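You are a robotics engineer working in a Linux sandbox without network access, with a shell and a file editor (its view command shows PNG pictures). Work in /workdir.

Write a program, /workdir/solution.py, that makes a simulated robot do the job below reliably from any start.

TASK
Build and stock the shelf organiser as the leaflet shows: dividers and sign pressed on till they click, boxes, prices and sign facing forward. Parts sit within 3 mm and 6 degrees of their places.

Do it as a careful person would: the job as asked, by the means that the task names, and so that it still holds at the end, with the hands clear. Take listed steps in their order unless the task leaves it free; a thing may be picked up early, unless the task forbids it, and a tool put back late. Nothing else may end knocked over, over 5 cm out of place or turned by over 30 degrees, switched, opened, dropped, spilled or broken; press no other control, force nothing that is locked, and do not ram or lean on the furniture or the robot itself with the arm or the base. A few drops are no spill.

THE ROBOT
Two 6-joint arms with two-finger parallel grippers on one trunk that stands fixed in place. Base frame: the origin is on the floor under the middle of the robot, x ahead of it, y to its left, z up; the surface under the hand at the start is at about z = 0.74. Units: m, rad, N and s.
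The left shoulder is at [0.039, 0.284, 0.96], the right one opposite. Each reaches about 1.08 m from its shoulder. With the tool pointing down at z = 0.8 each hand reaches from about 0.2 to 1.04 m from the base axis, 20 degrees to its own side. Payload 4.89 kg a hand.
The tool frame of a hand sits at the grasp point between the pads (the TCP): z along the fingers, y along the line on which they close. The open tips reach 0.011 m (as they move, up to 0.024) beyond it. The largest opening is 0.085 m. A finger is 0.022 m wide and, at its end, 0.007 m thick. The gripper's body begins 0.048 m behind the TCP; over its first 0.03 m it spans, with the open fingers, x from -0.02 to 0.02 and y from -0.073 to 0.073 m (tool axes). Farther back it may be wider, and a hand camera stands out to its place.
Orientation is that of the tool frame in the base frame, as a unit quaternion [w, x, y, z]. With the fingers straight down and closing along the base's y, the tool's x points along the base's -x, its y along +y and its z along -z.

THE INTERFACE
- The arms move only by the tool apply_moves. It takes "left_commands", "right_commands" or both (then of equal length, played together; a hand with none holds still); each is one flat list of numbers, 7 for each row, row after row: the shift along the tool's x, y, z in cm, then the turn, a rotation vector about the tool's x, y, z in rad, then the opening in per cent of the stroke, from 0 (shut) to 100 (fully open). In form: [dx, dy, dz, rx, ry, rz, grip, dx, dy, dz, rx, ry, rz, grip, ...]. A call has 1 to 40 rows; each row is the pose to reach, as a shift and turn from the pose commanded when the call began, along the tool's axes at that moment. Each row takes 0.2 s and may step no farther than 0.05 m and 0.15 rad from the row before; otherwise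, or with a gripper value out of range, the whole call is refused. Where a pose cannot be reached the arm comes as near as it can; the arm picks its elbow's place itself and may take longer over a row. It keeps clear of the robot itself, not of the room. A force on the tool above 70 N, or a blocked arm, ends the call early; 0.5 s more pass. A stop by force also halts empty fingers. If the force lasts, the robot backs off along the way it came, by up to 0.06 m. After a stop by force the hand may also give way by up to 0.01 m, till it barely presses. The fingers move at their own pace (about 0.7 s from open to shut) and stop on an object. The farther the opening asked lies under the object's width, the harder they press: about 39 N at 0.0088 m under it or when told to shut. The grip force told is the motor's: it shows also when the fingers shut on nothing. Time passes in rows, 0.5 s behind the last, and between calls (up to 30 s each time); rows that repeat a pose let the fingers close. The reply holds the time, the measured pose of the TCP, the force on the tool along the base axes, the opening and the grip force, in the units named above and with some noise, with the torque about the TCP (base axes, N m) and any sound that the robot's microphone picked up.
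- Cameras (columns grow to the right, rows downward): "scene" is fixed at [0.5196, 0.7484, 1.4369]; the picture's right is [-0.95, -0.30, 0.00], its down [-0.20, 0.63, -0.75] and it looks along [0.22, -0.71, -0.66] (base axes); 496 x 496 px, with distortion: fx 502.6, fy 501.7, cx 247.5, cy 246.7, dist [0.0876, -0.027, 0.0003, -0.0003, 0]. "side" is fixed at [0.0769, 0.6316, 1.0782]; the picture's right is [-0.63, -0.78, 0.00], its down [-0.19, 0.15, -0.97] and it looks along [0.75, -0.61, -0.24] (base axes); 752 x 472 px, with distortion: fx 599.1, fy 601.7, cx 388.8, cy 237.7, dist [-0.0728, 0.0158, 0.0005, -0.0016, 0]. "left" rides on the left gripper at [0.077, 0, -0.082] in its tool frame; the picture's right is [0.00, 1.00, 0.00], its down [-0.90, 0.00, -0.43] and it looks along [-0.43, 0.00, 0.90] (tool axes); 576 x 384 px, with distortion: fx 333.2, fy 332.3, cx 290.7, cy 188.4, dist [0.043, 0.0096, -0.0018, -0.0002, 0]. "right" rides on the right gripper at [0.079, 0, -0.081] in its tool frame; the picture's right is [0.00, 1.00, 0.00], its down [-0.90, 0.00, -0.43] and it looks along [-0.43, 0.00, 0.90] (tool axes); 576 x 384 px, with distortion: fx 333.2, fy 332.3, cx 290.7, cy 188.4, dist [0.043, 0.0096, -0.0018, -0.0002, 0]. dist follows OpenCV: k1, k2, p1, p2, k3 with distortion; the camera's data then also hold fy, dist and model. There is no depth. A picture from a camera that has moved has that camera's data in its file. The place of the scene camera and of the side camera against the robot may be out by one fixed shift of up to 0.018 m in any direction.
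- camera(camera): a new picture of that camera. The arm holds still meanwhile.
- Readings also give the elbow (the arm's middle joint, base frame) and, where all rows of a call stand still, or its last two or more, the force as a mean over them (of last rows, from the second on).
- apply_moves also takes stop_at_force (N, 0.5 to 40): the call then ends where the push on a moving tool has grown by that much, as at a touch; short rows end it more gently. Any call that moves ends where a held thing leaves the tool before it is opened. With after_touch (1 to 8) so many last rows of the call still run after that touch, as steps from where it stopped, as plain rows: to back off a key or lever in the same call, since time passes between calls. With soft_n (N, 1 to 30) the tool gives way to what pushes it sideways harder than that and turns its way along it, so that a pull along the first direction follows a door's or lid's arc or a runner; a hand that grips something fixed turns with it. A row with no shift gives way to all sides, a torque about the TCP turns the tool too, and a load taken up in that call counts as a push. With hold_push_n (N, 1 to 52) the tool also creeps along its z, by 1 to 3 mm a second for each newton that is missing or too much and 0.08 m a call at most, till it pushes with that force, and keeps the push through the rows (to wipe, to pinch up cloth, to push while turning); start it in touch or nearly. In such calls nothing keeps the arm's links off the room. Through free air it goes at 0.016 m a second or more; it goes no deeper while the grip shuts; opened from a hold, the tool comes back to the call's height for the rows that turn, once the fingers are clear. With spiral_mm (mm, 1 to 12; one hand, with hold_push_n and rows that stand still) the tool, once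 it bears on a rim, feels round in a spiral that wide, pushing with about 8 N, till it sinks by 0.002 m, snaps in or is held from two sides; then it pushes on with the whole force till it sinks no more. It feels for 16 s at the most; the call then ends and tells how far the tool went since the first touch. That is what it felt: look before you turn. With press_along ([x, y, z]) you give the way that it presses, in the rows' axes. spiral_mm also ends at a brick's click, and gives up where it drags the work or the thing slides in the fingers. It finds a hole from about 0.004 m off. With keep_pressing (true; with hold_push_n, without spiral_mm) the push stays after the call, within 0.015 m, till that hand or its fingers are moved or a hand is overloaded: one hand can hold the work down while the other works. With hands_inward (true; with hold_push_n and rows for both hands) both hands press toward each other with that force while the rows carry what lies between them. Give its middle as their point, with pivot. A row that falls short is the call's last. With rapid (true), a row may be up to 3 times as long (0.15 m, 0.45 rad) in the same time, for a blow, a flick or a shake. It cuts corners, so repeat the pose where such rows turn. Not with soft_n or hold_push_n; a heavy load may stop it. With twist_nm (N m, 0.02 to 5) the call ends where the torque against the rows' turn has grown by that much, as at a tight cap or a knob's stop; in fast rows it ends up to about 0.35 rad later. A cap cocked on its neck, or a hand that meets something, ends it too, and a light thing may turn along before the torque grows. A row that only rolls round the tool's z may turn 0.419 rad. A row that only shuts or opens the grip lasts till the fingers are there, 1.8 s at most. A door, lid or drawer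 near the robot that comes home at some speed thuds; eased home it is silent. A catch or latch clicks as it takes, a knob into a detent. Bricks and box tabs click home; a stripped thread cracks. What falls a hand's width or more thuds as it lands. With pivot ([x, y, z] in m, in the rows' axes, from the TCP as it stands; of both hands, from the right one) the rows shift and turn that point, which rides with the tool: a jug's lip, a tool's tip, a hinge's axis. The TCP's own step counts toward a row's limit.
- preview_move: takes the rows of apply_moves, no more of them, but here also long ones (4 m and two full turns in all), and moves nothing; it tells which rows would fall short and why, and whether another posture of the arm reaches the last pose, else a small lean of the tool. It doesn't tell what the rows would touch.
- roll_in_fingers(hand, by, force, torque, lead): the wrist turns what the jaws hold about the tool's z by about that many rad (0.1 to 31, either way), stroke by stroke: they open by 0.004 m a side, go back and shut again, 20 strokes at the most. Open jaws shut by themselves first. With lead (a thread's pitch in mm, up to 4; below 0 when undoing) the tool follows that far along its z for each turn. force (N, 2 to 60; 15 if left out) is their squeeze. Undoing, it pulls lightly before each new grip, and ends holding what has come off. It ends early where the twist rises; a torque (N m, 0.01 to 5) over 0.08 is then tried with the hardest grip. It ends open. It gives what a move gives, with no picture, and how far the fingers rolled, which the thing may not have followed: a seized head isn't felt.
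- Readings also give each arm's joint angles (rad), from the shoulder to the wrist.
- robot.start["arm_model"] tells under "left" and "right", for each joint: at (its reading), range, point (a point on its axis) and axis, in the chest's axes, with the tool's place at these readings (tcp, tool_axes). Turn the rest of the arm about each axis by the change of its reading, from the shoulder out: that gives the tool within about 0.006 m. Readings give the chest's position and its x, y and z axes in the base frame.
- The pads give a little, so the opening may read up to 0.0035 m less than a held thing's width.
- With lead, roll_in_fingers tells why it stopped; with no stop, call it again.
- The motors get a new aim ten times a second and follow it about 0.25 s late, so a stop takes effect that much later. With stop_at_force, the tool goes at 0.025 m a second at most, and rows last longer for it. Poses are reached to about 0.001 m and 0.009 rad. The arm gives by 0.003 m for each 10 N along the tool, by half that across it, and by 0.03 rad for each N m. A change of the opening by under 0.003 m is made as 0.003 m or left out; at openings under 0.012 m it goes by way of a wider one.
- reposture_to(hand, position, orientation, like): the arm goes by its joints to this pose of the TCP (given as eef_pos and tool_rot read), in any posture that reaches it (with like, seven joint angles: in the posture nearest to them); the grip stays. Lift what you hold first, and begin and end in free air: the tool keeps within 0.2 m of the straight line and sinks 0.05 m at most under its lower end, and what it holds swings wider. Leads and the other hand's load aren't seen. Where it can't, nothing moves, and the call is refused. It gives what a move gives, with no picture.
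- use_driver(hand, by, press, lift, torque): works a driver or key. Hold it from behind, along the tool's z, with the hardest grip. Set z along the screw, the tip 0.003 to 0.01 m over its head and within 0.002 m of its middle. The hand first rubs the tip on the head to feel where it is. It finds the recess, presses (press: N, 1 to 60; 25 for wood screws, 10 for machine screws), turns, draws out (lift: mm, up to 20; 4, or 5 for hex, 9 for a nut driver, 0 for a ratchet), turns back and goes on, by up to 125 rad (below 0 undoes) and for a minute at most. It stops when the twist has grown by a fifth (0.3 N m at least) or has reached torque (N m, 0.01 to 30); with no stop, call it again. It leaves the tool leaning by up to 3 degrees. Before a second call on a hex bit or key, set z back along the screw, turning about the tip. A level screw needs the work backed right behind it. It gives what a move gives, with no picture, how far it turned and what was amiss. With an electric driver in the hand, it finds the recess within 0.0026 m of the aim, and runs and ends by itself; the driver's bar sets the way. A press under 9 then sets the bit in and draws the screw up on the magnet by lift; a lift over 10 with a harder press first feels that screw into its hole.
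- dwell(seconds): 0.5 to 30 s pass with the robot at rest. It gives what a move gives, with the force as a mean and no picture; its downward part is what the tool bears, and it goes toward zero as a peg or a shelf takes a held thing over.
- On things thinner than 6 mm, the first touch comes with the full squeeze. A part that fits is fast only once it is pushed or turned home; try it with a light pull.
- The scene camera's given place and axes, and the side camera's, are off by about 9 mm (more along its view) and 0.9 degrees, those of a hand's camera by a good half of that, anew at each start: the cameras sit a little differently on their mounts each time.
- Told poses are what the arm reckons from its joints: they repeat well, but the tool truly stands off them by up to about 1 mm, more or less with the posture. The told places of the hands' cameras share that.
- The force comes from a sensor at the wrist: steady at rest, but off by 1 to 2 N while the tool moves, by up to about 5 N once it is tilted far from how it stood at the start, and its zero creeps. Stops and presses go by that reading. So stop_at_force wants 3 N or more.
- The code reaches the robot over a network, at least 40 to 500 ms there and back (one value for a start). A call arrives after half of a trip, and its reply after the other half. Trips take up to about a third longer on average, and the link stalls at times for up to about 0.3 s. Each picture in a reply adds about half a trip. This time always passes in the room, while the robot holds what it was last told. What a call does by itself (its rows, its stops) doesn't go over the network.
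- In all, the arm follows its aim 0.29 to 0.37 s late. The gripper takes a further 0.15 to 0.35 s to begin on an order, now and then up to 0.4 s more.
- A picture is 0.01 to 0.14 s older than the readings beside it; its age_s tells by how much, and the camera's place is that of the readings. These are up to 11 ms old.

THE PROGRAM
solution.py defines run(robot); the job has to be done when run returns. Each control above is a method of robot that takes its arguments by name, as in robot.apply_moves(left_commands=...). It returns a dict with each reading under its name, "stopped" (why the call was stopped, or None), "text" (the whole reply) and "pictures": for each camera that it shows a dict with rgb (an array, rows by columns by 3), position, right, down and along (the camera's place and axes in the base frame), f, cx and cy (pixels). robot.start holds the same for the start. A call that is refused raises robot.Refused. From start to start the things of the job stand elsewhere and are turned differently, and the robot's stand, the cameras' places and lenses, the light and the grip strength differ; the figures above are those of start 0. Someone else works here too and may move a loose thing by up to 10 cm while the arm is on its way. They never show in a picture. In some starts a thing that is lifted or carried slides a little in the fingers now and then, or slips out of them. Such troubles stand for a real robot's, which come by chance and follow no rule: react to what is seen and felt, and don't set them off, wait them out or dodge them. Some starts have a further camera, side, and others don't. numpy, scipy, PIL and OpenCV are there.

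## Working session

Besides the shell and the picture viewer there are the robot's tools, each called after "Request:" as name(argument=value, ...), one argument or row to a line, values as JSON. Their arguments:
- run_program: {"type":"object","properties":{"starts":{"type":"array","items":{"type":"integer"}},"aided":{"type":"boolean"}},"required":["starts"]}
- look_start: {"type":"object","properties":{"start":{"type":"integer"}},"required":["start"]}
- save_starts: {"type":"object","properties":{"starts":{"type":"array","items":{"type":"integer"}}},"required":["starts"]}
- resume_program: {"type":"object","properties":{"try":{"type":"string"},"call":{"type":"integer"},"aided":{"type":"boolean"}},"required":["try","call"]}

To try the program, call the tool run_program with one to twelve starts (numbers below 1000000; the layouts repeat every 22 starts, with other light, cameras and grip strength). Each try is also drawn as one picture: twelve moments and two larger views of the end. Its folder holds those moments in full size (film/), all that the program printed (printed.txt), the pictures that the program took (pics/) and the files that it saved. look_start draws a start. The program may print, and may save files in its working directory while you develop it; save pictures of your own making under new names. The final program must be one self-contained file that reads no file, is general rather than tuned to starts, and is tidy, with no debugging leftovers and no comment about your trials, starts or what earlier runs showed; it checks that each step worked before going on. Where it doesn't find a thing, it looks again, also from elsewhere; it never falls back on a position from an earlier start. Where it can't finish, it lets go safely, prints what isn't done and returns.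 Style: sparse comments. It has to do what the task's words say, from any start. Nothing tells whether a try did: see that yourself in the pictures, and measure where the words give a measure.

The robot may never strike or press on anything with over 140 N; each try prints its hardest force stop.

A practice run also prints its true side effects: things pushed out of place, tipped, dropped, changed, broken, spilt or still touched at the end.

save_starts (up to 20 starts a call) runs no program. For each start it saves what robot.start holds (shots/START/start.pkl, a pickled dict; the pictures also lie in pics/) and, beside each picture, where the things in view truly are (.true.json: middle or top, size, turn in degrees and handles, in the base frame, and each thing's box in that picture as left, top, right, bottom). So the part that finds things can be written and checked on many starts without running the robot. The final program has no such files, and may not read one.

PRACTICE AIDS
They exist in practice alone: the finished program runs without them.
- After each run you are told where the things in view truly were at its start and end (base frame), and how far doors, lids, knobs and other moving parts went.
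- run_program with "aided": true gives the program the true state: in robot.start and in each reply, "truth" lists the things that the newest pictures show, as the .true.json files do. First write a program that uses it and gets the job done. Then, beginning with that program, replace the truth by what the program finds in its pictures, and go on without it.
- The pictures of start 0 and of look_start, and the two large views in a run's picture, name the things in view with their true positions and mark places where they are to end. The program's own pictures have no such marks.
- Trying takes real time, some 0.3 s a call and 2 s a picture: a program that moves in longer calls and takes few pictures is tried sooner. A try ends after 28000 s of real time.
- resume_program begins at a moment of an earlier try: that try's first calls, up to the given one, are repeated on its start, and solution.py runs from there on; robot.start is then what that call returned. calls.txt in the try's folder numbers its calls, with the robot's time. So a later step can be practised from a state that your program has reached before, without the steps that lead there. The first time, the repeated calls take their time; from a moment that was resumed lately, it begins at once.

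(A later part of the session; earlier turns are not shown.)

```bash
cd /workdir && cat src/f_job.py
```

```text
# ---------------------------------------------------------------- handling parts

class Handler(Scene):
    def station_of(self, part):
        """Where the part is, and how far it has to rise to come free."""
        heights = np.array([15, 26, 40, 60, 90]) * MM
        free = gaps(part.solid, np.array([shift(0, 0, height) for height in heights]), self.others(part), 3 * MM)
        return Station(part.pose, heights[np.round(free, 3).argmax()] * Z)

    def confirm(self, part, view):
        """Fits a resting part to the picture, or forgets it if it is not there."""
        seen, others = part.at(part.pose), self.others(part)
        if part.shape in STOPS and abs(part.pose[2, 2]) > 0.99:
            fit(seen, [view], others, np.r_[1.5 * MM, 2 * MM, 0, rad(3), 0, rad(1)], pivot=part.pose)
        else:
            fit(seen, [view], others, sliding(6, 5))
        score = support(seen, [view], others) * (part.shape in STOPS or min(1, hue(seen, [view], others) / 0.12))
        note("seen", seen, view, part.pose, None, part, score)
        if score < 0.45:
            for missing in filter(None, (part.carrier, part)):
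                missing.forget()
            raise Trouble(f"the {part} is not where it was")
        self.put(part, seen.pose)

    def close_on(self, arm, part, grasp):
        backed = grasp.pose @ shift(0, 0, -grasp.back)
        self.travel(arm, part.pose @ backed)
        arm.grip(grasp.opening)
        self.confirm(part, self.snap(arm))
        tool = part.pose @ grasp.pose
        arm.slide(tool @ shift(0, 0, 0.015 - grasp.back))
        struck = arm.slide(tool, rest=1, stop_at_force=6)
        if not struck:
            arm.grip(grasp.width - 4 * MM if part.shape is BOX else 0)
            note("grip", arm.gap, grasp.width)
        if struck or abs(arm.gap - grasp.width) > 2.5 * MM:
            self.release(arm, grasp)
            part.forget()
            raise Trouble(f"the fingers {'struck' if struck else 'missed'} the {part}")

    def take(self, arm, part, grasp):
        self.close_on(arm, part, grasp)
        arm.held, arm.hold, arm.grasp, arm.source = part, inv(grasp.pose), grasp, self.station_of(part)
        part.carrier, part.taken_at = None, part.pose[:3, 3]
        arm.slide(shift(arm.source.rise) @ arm.aim, step=0.008)

    def release(self, arm, grasp):
        arm.held = None
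        arm.grip(grasp.opening)
        arm.slide(arm.aim @ shift(0, 0, -grasp.back), rest=1)

    def side_view(self, arm, tools):
        """The other hand's picture of the held part, from about the line on which the fingers close."""
        part, hands = arm.held, body(arm.side, arm.pose, arm.gap)
        points = apply(part.pose, part.shape.hull.grown(MM).corners()[0])
        others = Solid.join([self.others(part), hands])
        target = (part.middle + np.r_[part.middle[:2], TABLE]) / 2

        def merit(eye):
            sight = eye - part.middle
            square = (sight @ arm.pose[:3, 1] / norm(sight)) ** 2
            return (1 - others.hides(points, eye).mean()) ** 2 * (0.1 + square) / max(norm(sight), 4 * part.shape.radius)

        reserved = Solid.join([body(arm.side, tool, STROKE).grown(0.03) for tool in tools])
        return self.look(target, merit, busy=arm, reserved=reserved)

    def inspect_hold(self, arm, views):
        """Finds how the part sits in the fingers; it may have slid or swung about the pads."""
        part = arm.held
        others = Solid.join([self.others(part), hand(arm.gap).at(arm.pose)])
        pads = arm.pose @ shift(0, 0, fingertip(arm.gap) - 0.01)
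        score = 0.3
        for mm, degrees in ((2, 1), (6, 6), (15, 20)):
            if score > 0.8:
                break
            guess = part.at(arm.pose @ arm.hold)
            fit(guess, views, others, np.r_[mm * MM, 2 * MM, mm * MM, rad([0.5, degrees, 0.5])], pads)
            rival = support(guess, views, others)
            note("hold", guess, views, arm.pose @ arm.hold, arm.pose, part, rival)
            if rival > score + 0.06:
                score, part.pose = rival, guess.pose
        arm.hold = inv(arm.pose) @ part.pose
        return score

    def set_down(self, arm, station):
        part = arm.held
        self.travel(arm, shift(station.rise) @ station.pose @ inv(arm.hold))
        self.inspect_hold(arm, [self.snap(arm)])
        tool = station.pose @ inv(arm.hold)
        arm.slide(shift(station.rise) @ tool)
        stopped = arm.slide(shift(0, 0, -8 * MM) @ tool, step=0.003, rest=1, stop_at_force=4)
        note("down", stopped, (arm.pose - tool)[:3, 3] / MM)
        self.release(arm, arm.grasp)
        part.pose = station.pose
        view = self.snap(arm)
        self.confirm(part, view)
        if part.unsure:
            self.face(part, [view])

    def align(self, arm, place):
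        """Measures the held part against the base with both cameras."""
        goal = self.base.pose @ place
        tool = goal @ inv(arm.hold)
        views = [self.snap(arm), self.side_view(arm, [arm.pose, tool, tool @ shift(0, 0, -arm.grasp.back)])]
        arm.play([arm.aim])
        views = self.anchored(views, goal[:3, 3], arm)
        if not views:
            self.base.forget()
            raise Trouble("the base is not where it was")
        if self.inspect_hold(arm, views) < 0.4:
            raise Trouble(f"the {arm.held} cannot be made out in the fingers")

    def lower(self, arm, tool, rise):
        """Lowers the held part from above its place till it touches; tells how much is missing."""
        above = shift(0, 0, rise[2]) @ tool
        arm.slide(above, step=0.004, rest=1)
        arm.settle(above)
        stopped = arm.slide(shift(0, 0, -rise[2] - 3 * MM) @ arm.aim, step=0.004, rest=1, stop_at_force=6)
        note("lower", stopped, (arm.pose - tool)[:3, 3] / MM)
        return arm.pose[2, 3] - tool[2, 3]

    def click(self, arm):
        """Presses the held part ever harder; tells whether it clicked."""
        for force in (25, 40, 52):
            if "snap" not in arm.heard:
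                arm.press(force)
                note("press", force, arm.heard)
        arm.slide(shift(0, 0, 0.7 * MM) @ arm.pose)
        return "snap" in arm.heard

    def mount(self, arm, station, step):
        part, place = arm.held, inv(self.base.pose) @ station.pose
        self.travel(arm, shift(station.rise) @ station.pose @ inv(arm.hold))
        for attempt in range(3):
            self.align(arm, place)
            tool = self.base.pose @ place @ inv(arm.hold)
            arm.heard = ""
            missing = self.lower(arm, tool, station.rise)
            if missing > 4.5 * MM and attempt and part.shape is not BOX:
                stopped = arm.press(8, spiral_mm=3)
                missing = arm.pose[2, 3] - tool[2, 3]
                note("spiral", stopped, (arm.pose - tool)[:3, 3] / MM)
            self.loosened |= "pop" in arm.heard
            if missing < 6 * MM and self.click(arm) if part.shape in CLICKING else missing < 4.5 * MM:
                break
            arm.slide(shift(0, 0, tool[2, 3] + station.rise[2] - arm.pose[2, 3]) @ arm.pose, step=0.006, rest=1)
        else:
            raise Trouble(f"the {part} does not go home")
        part.carrier, part.place, part.pose = self.base, step.place, self.base.pose @ step.place
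        self.release(arm, arm.grasp)
        if part.shape not in CLICKING:
            self.check(part, self.anchored([self.snap(arm), self.snap(self.partner(arm))], part.middle, arm), station.drop)

    def check(self, part, views, drop=0.0):
        """Measures a mounted part against its place; one that is off counts as loose again."""
        others = self.others(part)

        def merit(eye):
            return (1 - others.hides(apply(part.pose, part.shape.edges[::7]), eye).mean()) ** 2 / norm(eye - part.middle)

        for again in range(4):
            seen = part.at(shift(0, 0, drop / 2) @ part.pose)
            fit(seen, views, others, np.r_[4 * MM, 4 * MM, 4 * MM + drop / 2, 0, 0, rad(3)])
            score, offset = support(seen, views, others), inv(part.pose) @ seen.pose
            note("done", seen, views, part.pose, None, part, score)
            slack = (2.5 if part.shape in STOPS else min(1.6 + 0.4 * part.corrections, 2.8)) * MM
            good = norm(offset[:2, 3]) < slack and abs(offset[2, 3]) < 2.8 * MM and abs(offset[1, 0]) < rad(4)
            if score > 0.5 and len(views) > (1 if good else 2) or again == 3:
                break
            views = views + self.anchored([self.look(part.middle, merit, views)], part.middle)
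        if score < 0.4:
            part.forget()
        elif not good:
            part.carrier, part.pose, part.corrections = None, seen.pose, part.corrections + 1
        if part.carrier is None:
            raise Trouble(f"the {part} is not in its place")

    def drag(self, part):
        """Draws a part that no grasp suits toward free space, with the shut fingers on its top."""
        others, skin = self.others(part), apply(part.pose, part.shape.skin)
        spot = skin[np.argmax(skin[:, 2] - 2 * norm((skin - part.middle)[:, :2], axis=1))]
        touches = [Grasp(inv(part.pose) @ shift(spot) @ spin(Y, -lean) @ spin(Z, yaw) @ DOWN @ shift(0, 0, -fingertip(0) - lean * MM / 5),
                         0, 0, 0.04, lean / 30, False) for lean in (0, 20, 40) for yaw in range(-90, 91, 30)]
        options = []
        for length, heading in itertools.product((0.02, 0.04, 0.07, 0.1), rad(np.arange(0, 360, 20))):
            vector = length * turn(heading * Z)[:, 0]
            free = gaps(part.solid, np.array([shift(f * vector + 3 * MM * Z) for f in np.linspace(0, 1, 9)]), others, 0.04)
            if free.min() > min(free[0], 0) - MM and self.table.grown(-0.05 * (X + Y)).distance(
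                    np.r_[(part.middle + vector)[:2], TABLE][None]) == 0:
                options.append((free[-1] - 0.1 * (length + vector[0]) + self.chance.uniform(0, 0.008), vector))
        for _, vector in sorted(options, key=lambda option: -option[0]):
            for side, touch in self.sliding_grasps(part, touches, vector, self.obstacles(part))[:1]:
                arm, tool = self.arms[side], part.pose @ touch.pose
                self.travel(arm, tool @ shift(0, 0, -touch.back))
                arm.grip(0)
                arm.slide(shift(0, 0, 0.012) @ tool)
                part.forget()
                if arm.slide(shift(0, 0, -0.008) @ tool, step=0.003, rest=1, stop_at_force=3):
                    arm.slide(shift(vector) @ arm.aim, step=0.004, hold_push_n=5, press_along=(-tool[2, :3]).tolist())
                    part.last = shift(vector) @ part.last
                note("drag", vector / MM, (arm.pose - tool)[:3, 3] / MM)
                arm.slide(shift(0, 0, 0.04) @ arm.pose)
                return True
        return False

    def sliding_grasps(self, part, grasps, vector, fixed):
        """The hands and grasps that can slide the part along the vector, the easiest first."""
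        stations = [Station(shift(f * vector) @ part.pose, 0 * Z) for f in (0, 0.5, 1)]
        found = [(cost + grasp.cost, side, grasp) for side in SIDES if grasps
                 for grasp, cost in zip(grasps, station_costs(side, grasps, stations).max(1)) if np.isfinite(cost)]
        return [(side, grasp) for _, side, grasp in sorted(found, key=lambda entry: entry[0])
                if min(leeway(side, grasp, station, fixed) for station in stations) > 4 * MM]


# ---------------------------------------------------------------- the job

def goals(step, base):
    return [Station(base @ step.place @ alike, base[:3, :3] @ step.rise) for alike in step.shape.alike]


class Job(Handler):
    def loose(self, *shapes):
        return [part for part in self.all(*shapes) if part.carrier is not self.base and part.pose is not None]

    def pending(self):
        return [step for step in STEPS if not any(part.place is step.place for part in self.riders(self.base))]

    def difficulty(self, shifts):
        """The strain of each step for each shift of the base."""
        rows, built = [], [self.base.solid]
        for step in STEPS:
            pose, steepest = self.base.pose @ step.place, np.cos(rad(50 if step.shape is SIGN else 35))
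            grasps = [grasp for grasp in GRASPS[step.shape] if grasp.fitting and -grasp.pose[2, 2] > steepest and gaps(
                hand(grasp.opening), approach(pose @ grasp.pose, grasp), Solid.join(built)).min() > 2 * MM]
            stations = [goal for vector in shifts for goal in goals(step, shift(vector + 0.012 * X) @ self.base.pose)[:2]]
            parts = [part for part in self.loose(step.shape) if part.colour == step.colour]
            costs = []
            for side in SIDES:
                cost = station_costs(side, grasps, stations) + np.array([[grasp.cost] for grasp in grasps])
                if step.shape in STOPS:
                    cost[[not all(self.can_take(side, grasp, part) for part in parts) for grasp in grasps]] = np.inf
                elif step.shape is DIVIDER and not any(part.middle[1] * (1 if side == "left" else -1) > 0 for part in parts):
                    cost += 2
                costs.append(cost.reshape(len(grasps), len(shifts), -1).min((0, 2)))
            rows.append(np.min(costs, 0))
            built.append(step.shape.solid.at(pose))
        return np.array(rows)

    def can_take(self, side, grasp, part):
        station = self.station_of(part)
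        return (np.isfinite(station_costs(side, [grasp], [station])[0, 0])
                and leeway(side, grasp, station, self.obstacles(part, *self.loose(*MOVABLE))) > 2 * MM)

    def pull_grasps(self, vector, fixed):
        """The ways to draw the base along by a stud that lies in line with its middle, the easiest first."""
        way, grasps = self.base.pose[:3, :3].T @ vector / norm(vector), []
        for grasp in GRASPS[BASE]:
            stud = apply(grasp.pose, fingertip(grasp.width) * Z)
            lever = abs(np.cross(stud, way)[2])
            if lever < 0.025 and stud @ way > 0:
                grasps.append(grasp._replace(cost=grasp.cost + 40 * lever))
        return self.sliding_grasps(self.base, grasps, vector, fixed)

    def bring_base(self):
        """Slides the base nearer if some of the places lie beyond easy reach; tells whether it did."""
        shifts = np.array([(0, 0, 0)] + [(x, y, 0) for x in np.arange(-0.2, 0.001, 0.02)
                                         for y in np.arange(-0.2, 0.201, 0.02) if np.hypot(x, y) > 0.015])
        strains = np.minimum(self.difficulty(shifts), 30)
        costs = strains.sum(0) / 4 + 2 * np.maximum(strains.max(0), 2.2) + 10 * norm(shifts, axis=1)
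        note("difficulty", strains[:, 0])
        if strains[:, 0].max() < 3.2:
            return False
        movable, options = self.loose(*MOVABLE), []
        fixed = self.others(self.base, *movable)
        for vector, cost in zip(shifts[1:], costs[1:]):
            path = np.array([shift(f * vector) @ self.base.pose for f in np.linspace(0.15, 1, 7)])
            corners = self.table.local(apply(path[-1], BASE.vertices))[0]
            if cost < costs[0] - 1 and (abs(corners) < self.table.half[0] + 0.01)[:, :2].all() \
                    and gaps(BASE.solid, path, fixed).min() > 8 * MM:
                blockers = [part for part in movable if gaps(BASE.solid, path, part.solid).min() < 8 * MM]
                options.append((cost + 1.2 * len(blockers), vector, path, blockers))
        for _, vector, path, blockers in sorted(options, key=lambda option: option[0]):
            for side, grasp in self.pull_grasps(vector, self.obstacles(self.base, *blockers))[:1]:
                note("pull", vector * 1000, [str(part) for part in blockers], side)
                reserved = Solid.join([BASE.solid.at(pose) for pose in path])
                if all(self.clear_away(part, reserved) for part in blockers):
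                    self.pull(self.arms[side], grasp, vector)
                    return True
        return False

    def pull(self, arm, grasp, vector):
        self.close_on(arm, self.base, grasp)
        start = arm.pose
        stopped = arm.slide(shift(vector) @ arm.aim, step=0.008, rest=1)
        note("pulled", stopped, (arm.pose - start)[:3, 3] / MM)
        self.put(self.base, shift(*(arm.pose - start)[:2, 3], 0) @ self.base.pose)
        self.base.forget()
        self.release(arm, grasp)

    def route_for(self, part, ends, final, ignored=()):
        spots = free_spots(part, self.table, self.others(part)) if final and part.carrier is None else []
        return ends and plan(part.shape, self.station_of(part), spots, ends, self.obstacles(part, *ignored), final, self.shunned)

    def make_room(self, part, ends, final, depth):
        """Clears away a part that keeps the hand from this one; tells whether it did."""
        movable = [other for other in self.loose(*MOVABLE) if other is not part]
        for ignored in [[other] for other in movable if norm(other.middle - part.middle) < 0.3] + [movable]:
            legs = self.route_for(part, ends, final, ignored) or []
            stations = [self.station_of(part)] + [leg.station for leg in legs]
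            uses = [(leg.side, leg.grasp, station) for k, leg in enumerate(legs) for station in stations[k:k + 2]]
            reserved = Solid.join([body(side, station.pose @ grasp.pose, grasp.opening) for side, grasp, station in uses])
            if any(self.clear_away(other, reserved, depth - 1) for other in ignored
                   if any(leeway(*use, other.solid) < 2 * MM for use in uses)):
                return True
        return False

    def clear_away(self, part, reserved, depth=2):
        """Puts a part elsewhere, out of the reserved space; tells whether that could be done."""
        for _ in range(4):
            spots = free_spots(part, self.table, Solid.join([self.others(part), reserved]))
            legs = self.route_for(part, spots, False)
            if legs:
                self.carry(part, legs[0])
                return True
            if not (depth and self.make_room(part, spots, False, depth)):
                break
        return False

    def fetch_far(self):
        """Brings round the parts that the built organiser would bar the hands from."""
        built = Solid.join([step.shape.solid.at(self.base.pose @ step.place) for step in STEPS[:-1]])
        fixed = Solid.join([built, self.obstacles(*self.loose(*MOVABLE))])
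        for part in self.loose(BOX, CLIP, SIGN):
            spots = free_spots(part, self.table, self.others(part), 8)
            if spots and not plan(part.shape, self.station_of(part), [], spots, fixed, False):
                self.clear_away(part, Solid.join([self.base.solid.grown(0.02), part.solid.grown(0.05)]))

    def carry(self, part, leg, step=None):
        """Takes the part to the leg's station, which is its place if the step is given."""
        arm = self.arms[leg.side]
        note("leg", part, [leg])
        self.shunned.append((leg.side, leg.grasp))
        self.take(arm, part, leg.grasp)
        self.mount(arm, leg.station, step) if step else self.set_down(arm, leg.station)
        self.shunned.pop()

    def ends_for(self, part, step):
        """The stations at which the part may be let go for the step."""
        ends, here = goals(step, self.base.pose), self.station_of(part)
        if norm(part.middle - part.at(ends[0].pose).middle) < 0.012:
            return [end._replace(rise=here.rise) for end in ends]
        if part.shape in STOPS:
            ends += [Station(shift(0, 0, drop) @ end.pose, end.rise - drop * Z, drop) for end in ends for drop in (0.02, 0.035)]
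        return ends

    def advance(self, step):
        """Brings a part one leg nearer to the step's place."""
        place = step.shape.solid.at(self.base.pose @ step.place)
        parts = sorted((part for part in self.loose(step.shape) if part.colour == step.colour),
                       key=lambda part: (part.carrier is not None, norm(part.middle - place.centre[0])))
        for part in self.loose(*MOVABLE, *STOPS):
            if part is not parts[0] and gaps(part.solid, np.array([UPRIGHT, shift(0, 0, -0.04)]), place).min() < -MM:
                if self.clear_away(part, NOTHING) or self.drag(part):
                    return
        for part in parts:
            if part.unsure and part.corrections < 3:
                part.corrections += 1
                if self.clear_away(part, part.solid.grown(0.03)):
                    return
            legs = self.route_for(part, self.ends_for(part, step), True)
            if legs:
                return self.carry(part, legs[0], step if len(legs) == 1 else None)
        if not (any(self.make_room(part, self.ends_for(part, step), True, 2) for part in parts) or self.drag(parts[0])):
            parts[0].forget()
            raise Trouble(f"no {parts[0]} can be brought to its place")

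    def press_dividers(self):
        """Presses the dividers home again after one of them has been heard to come off."""
        for part in [part for part in self.riders(self.base) if part.shape is DIVIDER]:
            grasps = [grasp for grasp in GRASPS[DIVIDER] if grasp.fitting]
            for side, grasp in self.sliding_grasps(part, grasps, 0 * Z, self.obstacles(part))[:1]:
                self.close_on(self.arms[side], part, grasp)
                self.arms[side].heard = ""
                self.click(self.arms[side])
                self.release(self.arms[side], grasp)
        self.loosened = False

    def inspect(self):
        """Checks the price clips and the boxes once more, from all round."""
        views = []
        for _ in range(4):
            views += filter(None, [self.look(self.base.middle + 0.06 * Z, lambda eye: eye[2] > TABLE + 0.3, views)])
        views = self.anchored(views, self.base.middle)
        for part in self.all(CLIP, BOX):
            self.check(part, views)

    def recover(self):
        """Empties the hands and finds what has gone missing."""
        for arm in self.arms.values():
            if arm.held:
                self.set_down(arm, arm.source)
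        for _ in self.parts:
            for part in [part for part in self.parts if part.pose is None and part.carrier is None][:1]:
                self.find(part)

    def proceed(self):
        """Does the next thing; tells whether the job is done."""
        self.recover()
        steps = self.pending()
        if not self.prepared:
            if not self.bring_base():
                self.fetch_far()
                self.prepared = True
        elif self.loosened:
            self.press_dividers()
        elif steps:
            self.advance(steps[0])
        else:
            self.inspect()
            return True
        return False

    def work(self):
        fewest, patience = np.inf, 0
        while True:
            if len(self.pending()) < fewest:
                fewest, patience, self.shunned = len(self.pending()), 30, []
            if patience <= 0:
                raise Trouble("there is no more headway")
            patience -= 1
            try:
                if self.proceed():
                    return
            except (Trouble, self.robot.Refused) as trouble:
                print(f"{trouble}; trying again")
                patience -= 1

    def withdraw(self):
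        """Lets go of what is still held, on whatever lies beneath, and takes the hands away."""
        for arm in self.arms.values():
            with suppress(Trouble, self.robot.Refused):
                if arm.held:
                    arm.slide(shift(0, 0, TABLE - arm.aim[2, 3]) @ arm.aim, step=0.004, stop_at_force=4)
                    self.release(arm, arm.grasp)
                self.lift_clear(arm)
        with suppress(Trouble, self.robot.Refused):
            self.travel(self.arms["left"], PARKED)


def run(robot):
    job = Job(robot)
    try:
        job.survey()
        job.work()
        print("The organiser is built and stocked.")
    except (Trouble, robot.Refused) as trouble:
        print(f"Stopped: {trouble}.")
        print("Not in place:", ", ".join(str(Part(step.shape, step.colour)) for step in job.pending()) or "nothing known")
    finally:
        job.withdraw()
```

```bash
cd /workdir && cat src/z_dev.py build.py lg.py sv.py dv.py; ls runs | tail -20
```

```text
# ---------------------------------------------------------------- dev hooks
import pickle, time, traceback, base64, zlib
DEV = dict(job=None, calls=0, n=0, views=[], t=0, truth=[], told=set(), steps=set(), drops={})
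SHAPES = {s.name: s for s in (BASE, DIVIDER, BACK_STOP, FRONT_STOP, CLIP, BOX, SIGN, RACK, LEAFLET)}
np.set_printoptions(suppress=True, precision=4, linewidth=200)

def dump_state(job):
    return dict(parts=[(p.shape.name, p.colour, p.pose, p.place) for p in job.parts], table=tuple(job.table),
                more=[(p.carrier and job.parts.index(p.carrier), p.last, p.taken_at, p.unsure) for p in job.parts],
                arms={k: (a.mount, a.tint, a.opening, a.aim) for k, a in job.arms.items()})

def load_state(job, st):
    job.parts = [Part(SHAPES[n], c, pose) for n, c, pose, _ in st['parts']]
    for p, (_, _, _, place), (c, last, at, unsure) in zip(job.parts, st['parts'], st['more']):
        p.carrier, p.last, p.taken_at, p.unsure = None if c is None else job.parts[c], last, at, unsure
        p.place = next((s.place for s in STEPS if place is not None and np.allclose(s.place, place)), place)
    job.base = job.parts[0]; job.table = Solid(*st['table']); job.prepared = st.get('prepared', False)
    for k, a in job.arms.items(): a.mount, a.tint, a.opening, a.aim = st['arms'][k]

def delta(pose, ref, axes):
    R = axes[:3, :3]
    return f"{(R.T @ (pose[:3,3]-ref[:3,3]) / MM).round(1)}{np.degrees(R.T @ rotvec(pose[:3,:3] @ ref[:3,:3].T)).round(1)}"

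def kin(t, p):
    return p.shape.name in t['name'] and COLOUR_NAMES.get(p.colour, '') in t['name']

def true_error(part):
    ts = [t for t in DEV['truth'] if kin(t, part)]; b = [t for t in DEV['truth'] if 'base' in t['name']]
    if not ts or not b or part.place is None: return ''
    t = min(ts, key=lambda t: norm(np.array(t['centre']) - part.middle)); B = DEV['job'].base.pose
    e = B[:3, :3].T @ (np.array(t['centre']) - np.r_[b[0]['centre'][:2], TABLE]) - apply(part.place, part.shape.centre)
    return f"TRUE {(e / MM).round(1)} yaw {(t['yaw'] - b[0]['yaw'] + 180) % 360 - 180} tilt {t['tilt']}"

def note(tag, *a):
    job = DEV['job']; head = f"[{DEV['calls']} {DEV['t']:.0f}s] {tag}"
    if tag == 'found':
        part, views, target, score = a
        print(head, *[f"v{v.n}" for v in views], part, part and part.middle.round(3), part and part.pose[2, :3].round(2), f"{score:.2f}")
        for v in views if part else (): DEV['views'][v.n].setdefault('fits', []).append((tag, part.shape.name, part.colour, part.pose, part.pose, v.told))
    elif tag in ('seen', 'hold', 'base', 'done', 'audit'):
        part, views, ref = a[:3]; axes = a[3] if a[3] is not None else ref
        views = views if isinstance(views, list) else [views]; c = shift(part.shape.centre)
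        print(head, *[f"v{v.n}" for v in views], delta(part.pose @ c, ref @ c, axes) if tag != 'base' else a[-1].round(1),
              *[f"{x:.2f}" for x in a[4:] if isinstance(x, float)], f"{part} {true_error(a[4])}" if tag in ('done', 'audit') else '')
        for v in views: DEV['views'][v.n].setdefault('fits', []).append((tag, part.shape.name, part.colour, part.pose, ref, v.told))
    elif tag == 'leg':
        print(head, a[0], a[0].middle.round(3), [(l.side[0], 'xyz'[abs(l.grasp.pose[:3,1]).argmax()] + f"{l.grasp.width*1e3:.0f}", (-l.grasp.pose[:3,2]).round(1).tolist(), l.station.pose[:2,3].round(2).tolist(), l.station.drop) for l in a[1]])
    else:
        print(head, *[(x.round(1) if isinstance(x, np.ndarray) else round(x, 4) if isinstance(x, float) else 'force' if isinstance(x, str) and 'force on the tool changed' in x and len(x) < 250 else x) for x in a])

class Spy:
    def __init__(self, robot): self.r = robot; self.start = robot.start; self.Refused = robot.Refused
    def __getattr__(self, name):
        def call(**k):
            DEV['calls'] += 1; r = getattr(self.r, name)(**k); DEV['t'] = r.get('t', DEV['t'])
            if name == 'camera':
                DEV['pic'] = r['pictures'][k['camera']]; T = r.get('truth') or []; DEV['truth'] = T = T['things'] if isinstance(T, dict) else T
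                job = DEV['job']
                for t in T if DEV.get('surveyed') else ():
                    c = np.array(t['centre']); ps = [p for p in job.parts if kin(t, p)]; key = (t['name'], *(c * 100).round())
                    if ps and all(p.pose is None or norm(p.middle - c) > 0.008 for p in ps) and key not in DEV['told']:
                        DEV['told'].add(key); print(f"[{DEV['calls']}]   ??", t['name'], t['centre'], t['yaw'], 'tilt', t['tilt'], 'known' if all(p.pose is not None for p in ps) else 'lost')
            if r.get('heard') or (r['stopped'] and 'changed by as much' not in r['stopped']): print(f"[{DEV['calls']}]   !!", r.get('heard'), (r['stopped'] or '')[:110])
            return r
        return call

_snap = Scene.snap
def snap(self, arm):
    v = _snap(self, arm); p = dict(DEV['pic']); p['png'] = cv2.imencode('.png', p.pop('rgb'))[1]
    v.n = len(DEV['views']); DEV['views'].append(dict(side=arm.side, tag=str(v.n), pic=p, tool=arm.pose, gap=arm.gap, state=dump_state(self), truth=DEV['truth']))
    return v
Scene.snap = snap

_init = Scene.__init__
def init(self, robot):
    _init(self, robot); DEV['job'] = self
Scene.__init__ = init

_advance = Job.advance
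def advance(self, step):
    n = STEPS.index(step)
    if n >= STOP_AT: raise SystemError('stop')
    if n not in DEV['steps']:
        DEV['steps'].add(n); DEV['n'] = n
        pickle.dump(dict(dump_state(self), step=n, calls=DEV['calls'], prepared=True), open(f'state{n}.pkl', 'wb'))
        print(f"=== step {n} call {DEV['calls']}")
    return _advance(self, step)
Job.advance = advance

_survey = Scene.survey
def survey(self):
    _survey(self); DEV['surveyed'] = True; pickle.dump(dict(dump_state(self), calls=DEV['calls']), open('survey.pkl', 'wb'))
Scene.survey = survey

_follow = Arm.follow
def follow(self, waypoints, rest=2):
    n = DEV['n']
    if self.held and DEV['steps'] and n in DROPS and n not in DEV['drops']:
        rng = np.random.default_rng([n, int(abs(DEV['job'].base.pose[1, 3]) * 1e5)]); DEV['drops'][n] = True; rows = []
        self.play = lambda poses, rest: rows.extend(poses); _follow(self, waypoints); del self.play
        k = min(len(rows) - 1, int(rng.uniform(*DROP_SPAN) * len(rows))); part = self.held; out = []
        if k > 30: self.play(rows[:k - 30]); rows = rows[k - 30:]; k = 30
        for i, pose in enumerate(rows[:k + 4]):
            s = inv(self.aim) @ pose; out += [*(100 * s[:3, 3]), *rotvec(s[:3, :3]), 0 if self.opening == 0 and i < k else 100 * min(STROKE, self.opening if i < k else self.grasp.width + 0.012) / STROKE]
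        self.read(self.robot.apply_moves(**{self.side + '_commands': np.round(out, 5).tolist()})); self.aim = self.pose
        self.opening = min(STROKE, self.grasp.width + 0.012); print(f"[{DEV['calls']}] INJECTED drop of {part} at", (self.pose @ self.hold)[:3, 3].round(3))
        self.feel('left the tool')
    return _follow(self, waypoints, rest)
Arm.follow = follow
RESUME, STOP_AT, DROPS, DROP_SPAN = None, 99, (), (0, 0.7)
_run = run
def run(robot):
    global RESUME
    if RESUME:
        RESUME = pickle.loads(zlib.decompress(base64.b64decode(RESUME))); DEV['calls'] = RESUME['calls']; DEV['surveyed'] = True
        Scene.survey = lambda self: load_state(self, RESUME)
    t0 = time.process_time(); import sys; out = sys.stdout; sys.stdout = open('log.txt', 'w', buffering=1)
    try: _run(Spy(robot))
    except BaseException: print(traceback.format_exc()[-900:])
    print('cpu', round(time.process_time() - t0), 'calls', DEV['calls'], 'views', len(DEV['views']), 't', DEV['t'])
    pickle.dump(DEV['views'], open('views.pkl', 'wb')); sys.stdout = out
    print(''.join([l for l in open('log.txt') if not l.startswith(('[', '===', ' '))][-3:])[-300:])
"""python3 build.py [final] [stop=N] [resume=runs/X/stateN.pkl] [extra=file]"""
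import sys,glob,base64,zlib,pickle,re
opt=dict(a.split('=') if '=' in a else (a,1) for a in sys.argv[1:])
s=''.join(open(f).read() for f in sorted(glob.glob('src/[a-y]_*.py')))
if 'final' in opt:
    s=re.sub(r'(?m)^ *note\(.*\n','',s)
else:
    s+=open('src/z_dev.py').read()
    if 'stop' in opt: s+=f"STOP_AT={opt['stop']}\n"
    if 'drops' in opt: s+=f"DROPS={opt['drops']}\n"
    if 'resume' in opt:
        b=open(opt['resume'],'rb').read(); s+=f"RESUME={base64.b64encode(zlib.compress(b))!r}\n"; print('call',pickle.loads(b)['calls'])
    if 'extra' in opt: s+=open(opt['extra']).read()
compile(s,'solution.py','exec'); open('solution.py','w').write(s)
"""lg.py runglob [full]: short digest of logs"""
import sys,glob,re
for d in sorted(glob.glob(f'runs/{sys.argv[1]}')):
    L=open(d+'/log.txt').read().split('\n'); print('##',d); step=''
    E=[]
    for l in L:
        if l.startswith('==='): step=l.split()[2]; continue
        m=re.search(r'done .*?(\[.*?\])(\[.*?\]) ([\d.]+) (.*?) TRUE (\[.*?\])',l)
        if m: E.append((step,m[4],m[1],m[5],m[3]))
        t=l.split('] ',1)[-1].split()[:1]
        odd=False
        if t==['lower']: odd=float(re.findall(r'-?[\d.]+',l.rsplit('[',1)[1])[2])>4.5
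        if t==['hold']:
            v=[float(x) for x in re.findall(r'-?[\d.]+',l[l.index('[',5):])]; odd=(max(map(abs,v[:6]))>3.5 and v[6]>.6)
        if odd or t and t[0] not in('base','seen','grip','hold','down','lower','press','done','leg','difficulty','audit') and 'snap' not in l: print(f's{step}',l[:int(sys.argv[2]) if len(sys.argv)>2 else 150])
    import numpy as np
    P=lambda s:np.array(s.strip('[]').split(),float)
    if E:
        big=[f"s{s} {n} seen{a} true{b}" for s,n,a,b,c in E if np.hypot(*P(b)[:2])>1.8]
        print('   err rms true',np.sqrt(np.mean([P(e[3])**2 for e in E],0)).round(1),'seen-true',np.sqrt(np.mean([(P(e[2])-P(e[3]))**2 for e in E],0)).round(1),big[:6])
"""sv.py run idx cols scale [crop x0,y0,x1,y1] [raw]: green=fit, red=expected"""
from dv import *
W=loadrun(sys.argv[1],eval(sys.argv[2])); sc=float(sys.argv[4]); ims=[]
crop=eval(sys.argv[5]) if len(sys.argv)>5 else None
for k,w in W.items():
    im=cv2.resize(np.uint8((255*(w.image.clip(0,255)/255)**.8)[...,::-1]),None,fx=sc,fy=sc,interpolation=cv2.INTER_CUBIC)
    if 'raw' not in sys.argv:
      for (tag,p,ref),told in {f[0][0]:f for f in zip(w.fits,w.tolds)}.values():
        w.told=told
        o=solid_of(rest_of(w,p,ref))
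        for q,c in(((p.at(ref),(0,0,255)),) if 'ref' in sys.argv else ())+((p,(0,255,0)),):
            for u in Outline(q,w,Solid.join([o,q.solid])).pixels: cv2.circle(im,tuple(np.round((u+.5)*sc-.5).astype(int)),1 if sc>1.2 else 0,c,-1)
    if crop: im=im[int(crop[1]*sc):int(crop[3]*sc),int(crop[0]*sc):int(crop[2]*sc)].copy()
    cv2.putText(im,f"{k} "+' '.join(f[0] for f in w.fits),(2,16),0,.6,(0,255,255),2); ims.append(im)
mont(ims,int(sys.argv[3]),'tmp/a.png')
import glob,pickle,time,sys,types
for f in sorted(glob.glob('src/[a-y]_*.py')): exec(compile(open(f).read(),f,'exec'))
def note(*a): pass
from mont import mont
from lay import truth
def load(f):
    arms={s:types.SimpleNamespace(side=s,mount=np.eye(4),tint=None) for s in('left','right')}; out=[]
    for v in pickle.load(open(f,'rb')):
        a=arms[v['side']]; a.pose=v['tool']; a.gap=v['gap']; p=dict(v['pic']); p['rgb']=cv2.imdecode(p['png'],1)
        w=View(a,p); w.tag=v['tag']; out.append(w)
    return arms,out
def draw(v,parts,sc=1.5,others=None):
    im=cv2.resize(np.uint8(v.image.clip(0,255)[...,::-1]),None,fx=sc,fy=sc,interpolation=cv2.INTER_CUBIC)
    for p in parts:
        o=Outline(p,v,solid_of(parts) if others is None else others)
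        for u in o.pixels: cv2.circle(im,tuple(np.round((u+.5)*sc-.5).astype(int)),1 if sc>2 else 0,(0,255,0),-1)
    return im
PAL={TAN:(120,170,200),WOOD:(20,80,130),ORANGE:(0,140,255),PINK:(200,130,255),RED:(0,0,255),TEAL:(160,160,0),WHITE:(255,255,255),DARK:(60,0,0)}
def classes(v):
    im=np.full(v.image.shape,110,np.uint8)
    for k,c in PAL.items(): im[v.colours&k>0]=c
    im[v.uncovered(Solid.of([]))==0]//=2
    return im
def yaw(T): return np.degrees(np.arctan2(T[1,0],T[0,0]))
def desc(T,shape): return f"{apply(T,shape.centre).round(4)} yaw {yaw(T):.1f} up {T[2,:3].round(2)}"
SH={s.name:s for s in(BASE,DIVIDER,BACK_STOP,FRONT_STOP,CLIP,BOX,SIGN,RACK,LEAFLET)}
def scene(s):
    arms,V=load(f'runs/009_start{s}/views.pkl'); cal,P,tb=pickle.load(open(f'tmp/parts{s}.pkl','rb'))
    for k,a in arms.items(): a.mount,a.tint=cal[k]
    return arms,V,[Part(SH[n],c,p) for n,c,p in P],Solid(*tb)
def loadrun(d,idx=None):
    raw=pickle.load(open(f'runs/{d}/views.pkl','rb')); out={}
    for k in (range(len(raw)) if idx is None else idx):
        v=raw[k]; st=v['state']; m,t=raw[-1]['state']['arms'][v['side']][:2]
        if st['arms'][v['side']][1] is not None and k>30: m=st['arms'][v['side']][0]
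        a=types.SimpleNamespace(side=v['side'],mount=m,tint=t,pose=v['tool'],gap=v['gap']); p=dict(v['pic']); p['rgb']=cv2.imdecode(p['png'],1)
        w=View(a,p); w.parts=[]
        for n,c,pose,place in st['parts']:
            q=Part(SH[n],c,pose); q.place=place
            if pose is not None: w.parts.append(q)
        w.table=Solid(*st['table']); w.fits=[(f[0],Part(SH[f[1]],f[2],f[3]),f[4]) for f in v.get('fits',[])]; w.tolds=[f[-1] for f in v.get('fits',[])]; w.n=k; out[k]=w
    return out
def rest_of(w,part,ref):
    c=[q for q in w.parts if q.shape is part.shape and q.colour==part.colour]
    me=min(c,key=lambda q:norm(q.middle-part.at(ref).middle)) if c else None
    return [q for q in w.parts if q is not me]
def delta(pose, ref, axes):
    R = axes[:3, :3]
    return f"{(R.T @ (pose[:3,3]-ref[:3,3]) / MM).round(1)}{np.degrees(R.T @ rotvec(pose[:3,:3] @ ref[:3,:3].T)).round(1)}"
np.set_printoptions(suppress=True, precision=4, linewidth=200)
009_start3
009_start4
009_start5
009_start6
009_start7
009_start8
009_start9
010_start2
011_start11
011_start14
011_start16
011_start2
012_start12
012_start13
012_start15
012_start17
013_start12
013_start13
013_start15
013_start17
```

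View /workdir/runs/013_start17/film.png

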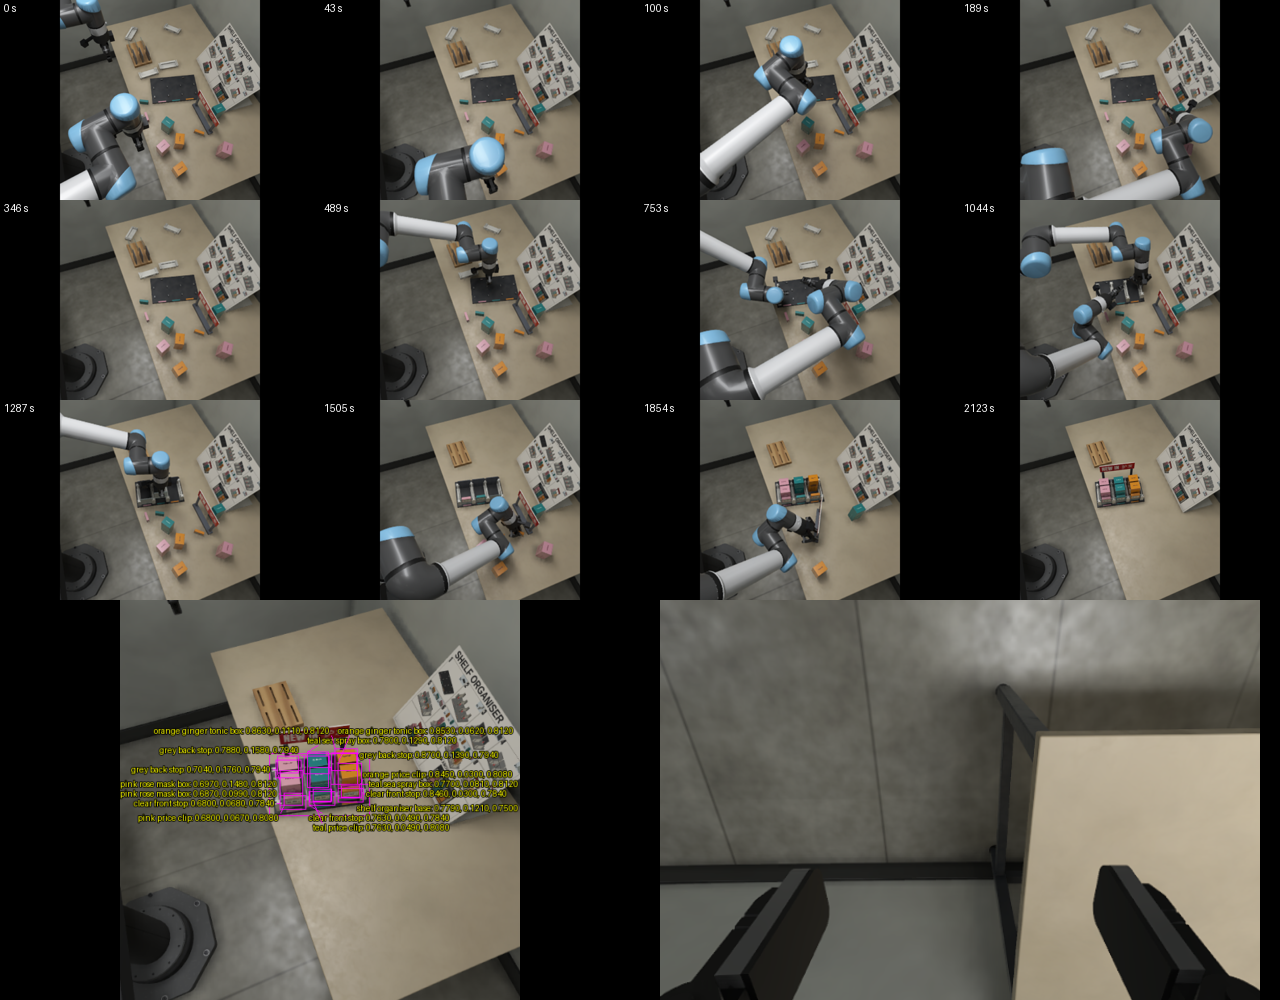

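```bash
cd /workdir && python3 lg.py '013_*' 170
```

```text
## runs/013_start12
s1 [117 275s] lower force [ 0.2 -0.4  6.6]
s5 [242 535s] hold v54 v55 [-1.2  0.4 -3.7][ 0.4 -0.4  0.3] 0.88 
s6 [264 583s] hold v59 v60 [-0.7  0.6  5.1][ 0.3 -1.   0.1] 0.70 
s6 [264 583s] hold v59 v60 [-0.9  0.5  6. ][ 0.3 -3.1  0.2] 0.90 
s19 [568 1266s] hold v128 [2.7 0.  3.8][0.1 0.1 0. ] 0.76 
s19 [568 1266s] hold v128 [ 2.9 -0.6  4.1][0.  0.1 0. ] 0.78 
s19 [568 1266s] hold v128 [ 3.  -0.7  4.1][0.  0.1 0. ] 0.79 
s19 The organiser is built and stocked.
s19 cpu 53 calls 595 views 133 t 1338.4
   err rms true [0.6 0.7 0.2] seen-true [0.4 0.5 0.5] ['s14 teal box seen[ 0.1 -1.1 -0.7] true[ 0.6 -1.7  0. ]', 's19 teal box seen[-0.  -1.  -0.7] true[ 0.6 -1.7  0. ]']
## runs/013_start13
s [48 100s] pull [-80.  60.   0.] ['teal box', 'orange box', 'divider'] right
s [72 173s] hold v26 [-4.5 -0.6  0.7][-0.   0.6 -0. ] 0.87 
s [99 228s] pulled None [-75.2  53.8   0.4]
s [106]   ?? shelf organiser base [0.822, 0.008, 0.75] 98.0 tilt 0 lost
s [114 268s] found v32 v33 v34 base [0.823 0.009 0.746] [ 0. -0.  1.] 0.67
s [122 289s] found v32 v33 v34 v35 v36 v37 base [0.823 0.007 0.746] [-0. -0.  1.] 0.77
s [122 289s] pull [-40. -40.   0.] [] right
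s [130 312s] pulled None [-37.1 -37.   -1.1]
s [137]   ?? shelf organiser base [0.788, -0.025, 0.75] 94.0 tilt 0 lost
s [143 345s] found v39 v40 v41 base [ 0.789 -0.024  0.746] [-0. -0.  1.] 0.82
s0 [153 371s] hold v43 [-2.5 -0.1  8.5][-0.1  4.1  0.2] 0.74 
s1 [218 497s] hold v55 [-2.5 -0.5  5.4][-0.  -2.7 -0.1] 0.75 
s15 the orange box is not in its place; trying again
s15 the right hand has no free way; trying again
s19 The organiser is built and stocked.
s19 cpu 76 calls 783 views 172 t 1697.4
   err rms true [0.9 0.8 0.2] seen-true [0.6 0.4 0.7] ['s13 pink box seen[ 0.9 -1.  -0.8] true[ 1.3 -1.5 -0. ]', 's15 orange box seen[ 1.7  0.7 -0.6] true[1.8 0.3 0. ]', 's15 orange box seen[ 1.8  0.8 -0.4] true[1.8 0.3 0. ]', 's19 pink box seen[ 0.9 -0.6 -0.6] true[ 1.3 -1.6 -0. ]']
## runs/013_start15
s [56 150s] found v22 v23 v24 pink box [0.696 0.21  0.802] [ 0. -0.  1.] 0.81
s [56 150s] pull [-40. -20.   0.] [] left
s [64 185s] pulled None [-38.  -17.4  -2.2]
s [70]   ?? shelf organiser base [0.828, 0.076, 0.75] -97.0 tilt 0 lost
s [77 216s] found v26 v27 v28 base [0.829 0.077 0.746] [-0.  0.  1.] 0.71
s [85 236s] found v26 v27 v28 v29 v30 v31 base [0.828 0.077 0.746] [ 0. -0.  1.] 0.75
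s2 [194 446s] hold v51 [-1.6 -0.6  4.2][-0.2  0.1  0. ] 0.86 
s7 [358 777s] lower force [-0.2  0.5 44.9]
s7 [361 781s] hold v82 [-5.3  0.2  4.3][ 0.  -5.5 -0. ] 0.65 
s7 [366 788s] lower force [-0.1 -0.1 37.5]
s7 [367 805s] spiral None [-2.  -1.3 35.9]
s7 [375 817s] lower force [-0.7 -0.5 35.4]
s7 [376 834s] spiral None [ 0.   0.8 34.9]
s7 the front stop does not go home; trying again
s7 [380]   ?? clear front stop [0.751, 0.435, 0.804] -95.0 tilt 9 known
s7 [385]   ?? clear front stop [0.791, 0.442, 0.755] -102.0 tilt 112 known
s7 the front stop is not where it was; trying again
s7 [394 871s] found v86 v87 v88 front stop [0.791 0.442 0.757] [0.03 0.91 0.41] 0.77
s7 [401 890s] found v86 v87 v88 v89 v90 v91 front stop [0.791 0.442 0.757] [0.03 0.91 0.41] 0.80
s7 [411 915s] hold v93 [-4.3 -0.   3.3][ 0.  -3.6 -0. ] 0.63 
s10 [478]   !! None stopped in row 8 (right hand): the held thing left the tool; the commanded pose is now the measured one
s10 the pink price clip slipped out of the fingers; trying again
s10 [482]   ?? pink price clip [0.647, -0.422, 0.758] 32.0 tilt 0 lost
s10 [487 1073s] found v108 v109 v110 pink price clip [ 0.649 -0.422  0.758] [-0.  0.  1.] 0.78
s11 [523 1159s] hold v117 v118 [ 0.1 -0.8  4.4][ 0.  -8.9 -0.1] 0.63 
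s12 [542 1194s] hold v122 [-3.   0.   3.9][ 0.  -0.9 -0. ] 0.82 
s13 [579]   ?? pink rose mask box [0.834, 0.159, 0.86] -97.0 tilt 0 known
s13 [582 1278s] hold v130 v131 [ 1.3 -0.2  8. ][ 0.  -0.7 -0.1] 0.71 
s13 [582 1278s] hold v130 v131 [ 1.2 -0.2  8. ][ 0.  -0.7 -0.1] 0.71 
s18 [694 1506s] hold v155 v156 [-1.7 -0.2  6.9][ 0.1 -0.7 -0.2] 0.72 
s18 [694 1506s] hold v155 v156 [-1.7 -0.2  7. ][ 0.1 -0.7 -0.2] 0.72 
s19 the sign is not where it was; trying again
s19 [717 1564s] found v160 v161 v162 sign [ 1.013 -0.203  0.83 ] [-0.  0.  1.] 0.78
s19 The organiser is built and stocked.
s19 cpu 108 calls 754 views 170 t 1654.8
   err rms true [0.8 0.5 0.2] seen-true [0.5 0.4 0.6] []
## runs/013_start17
s [57 165s] found v22 v23 v24 sign [ 0.949 -0.137  0.834] [ 0.   -0.01  1.  ] 0.71
s [68 203s] found v22 v23 v24 v25 v26 v27 sign [ 0.95  -0.137  0.832] [-0.  0.  1.] 0.63
s [79 250s] found v28 v29 v30 teal box [ 1.019 -0.149  0.798] [-0.01 -0.    1.  ] 0.63
s [87 294s] found v28 v29 v30 v31 v32 v33 teal box [ 1.021 -0.148  0.8  ] [-0. -0. -1.] 0.68
s [98 357s] found v35 v36 v37 pink price clip [ 0.65  -0.019  0.758] [0. 0. 1.] 0.72
s [107 394s] found v35 v36 v37 v38 v39 v40 pink price clip [ 0.649 -0.019  0.758] [-0.01 -0.11  0.99] 0.59
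s [114 424s] found v41 v42 v43 teal price clip [0.667 0.079 0.76 ] [-0.  0.  1.] 0.83
s [116]   ?? teal sea spray box [0.735, -0.123, 0.8] 122.0 tilt 0 lost
s [121 448s] found v44 v45 v46 teal box [ 0.736 -0.124  0.801] [-0.  0.  1.] 0.88
s [121 448s] pull [-120.   20.    0.] ['teal price clip'] left
s [143]   !! None stopped in row 11 (left hand): the held thing left the tool; the commanded pose is now the measured one
s [143 498s] pulled stopped in row 11 (left hand): the held thing left the tool; the commanded pose is now the measured one [-80.   11.5  -0.1]
s [149]   ?? shelf organiser base [0.828, 0.114, 0.75] -12.0 tilt 0 lost
s [154 523s] found v51 v52 v53 base [0.826 0.114 0.746] [-0. -0.  1.] 0.91
s [154 523s] pull [-60.  20.   0.] [] left
s [161]   !! None stopped in row 9 (left hand): the held thing left the tool; the commanded pose is now the measured one
s [161 539s] pulled stopped in row 9 (left hand): the held thing left the tool; the commanded pose is now the measured one [-60.1  19.   -0.5]
s [167]   ?? shelf organiser base [0.804, 0.123, 0.75] -12.0 tilt 0 lost
s [172 564s] found v55 v56 v57 base [0.802 0.122 0.746] [ 0. -0.  1.] 0.91
s [172 564s] pull [-40.  -0.   0.] [] left
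s [179 580s] pulled None [-35.2   1.4   0. ]
s [185]   ?? shelf organiser base [0.779, 0.121, 0.75] -13.0 tilt 0 lost
s [190 610s] found v59 v60 v61 base [0.777 0.12  0.746] [-0. -0.  1.] 0.73
s [199 641s] found v59 v60 v61 v62 v63 v64 base [0.777 0.12  0.746] [-0.  0.  1.] 0.72
s0 [208 665s] hold v66 [ 1.4 -0.7 -0.4][-0.1  6.7  0.4] 0.77 
s0 the divider is not where it was; trying again
s0 [221 699s] found v68 v69 v70 divider [0.678 0.303 0.767] [ 0. -0.  1.] 0.82
s2 [345 994s] lower force [ 0.6 -0.3  5.1]
s3 [369 1056s] lower force [0.9 0.3 5.1]
s9 [501 1350s] lower force [ 0.1 -0.8 45.2]
s9 [511 1364s] lower force [ 1.1 -0.5 46.8]
s9 [512]   !! None stopped in row 6 (left hand): it sank and bears again, or is held from two sides; the commanded pose is now th
s9 [512 1382s] spiral stopped in row 6 (left hand): it sank and bears again, or is held from two sides; the commanded pose is now the measured one [ 0.1 -0.7  0.6]
s15 the orange box is not in its place; trying again
s15 the left hand has no free way; trying again
s19 The organiser is built and stocked.
s19 cpu 179 calls 840 views 197 t 2123.2
   err rms true [0.6 1.  0.2] seen-true [0.3 0.5 0.6] ['s15 orange box seen[ 0.8 -2.4 -0.3] true[ 0.8 -2.9 -0. ]', 's15 orange box seen[ 0.8 -2.  -0.6] true[ 0.8 -2.9 -0. ]']
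```

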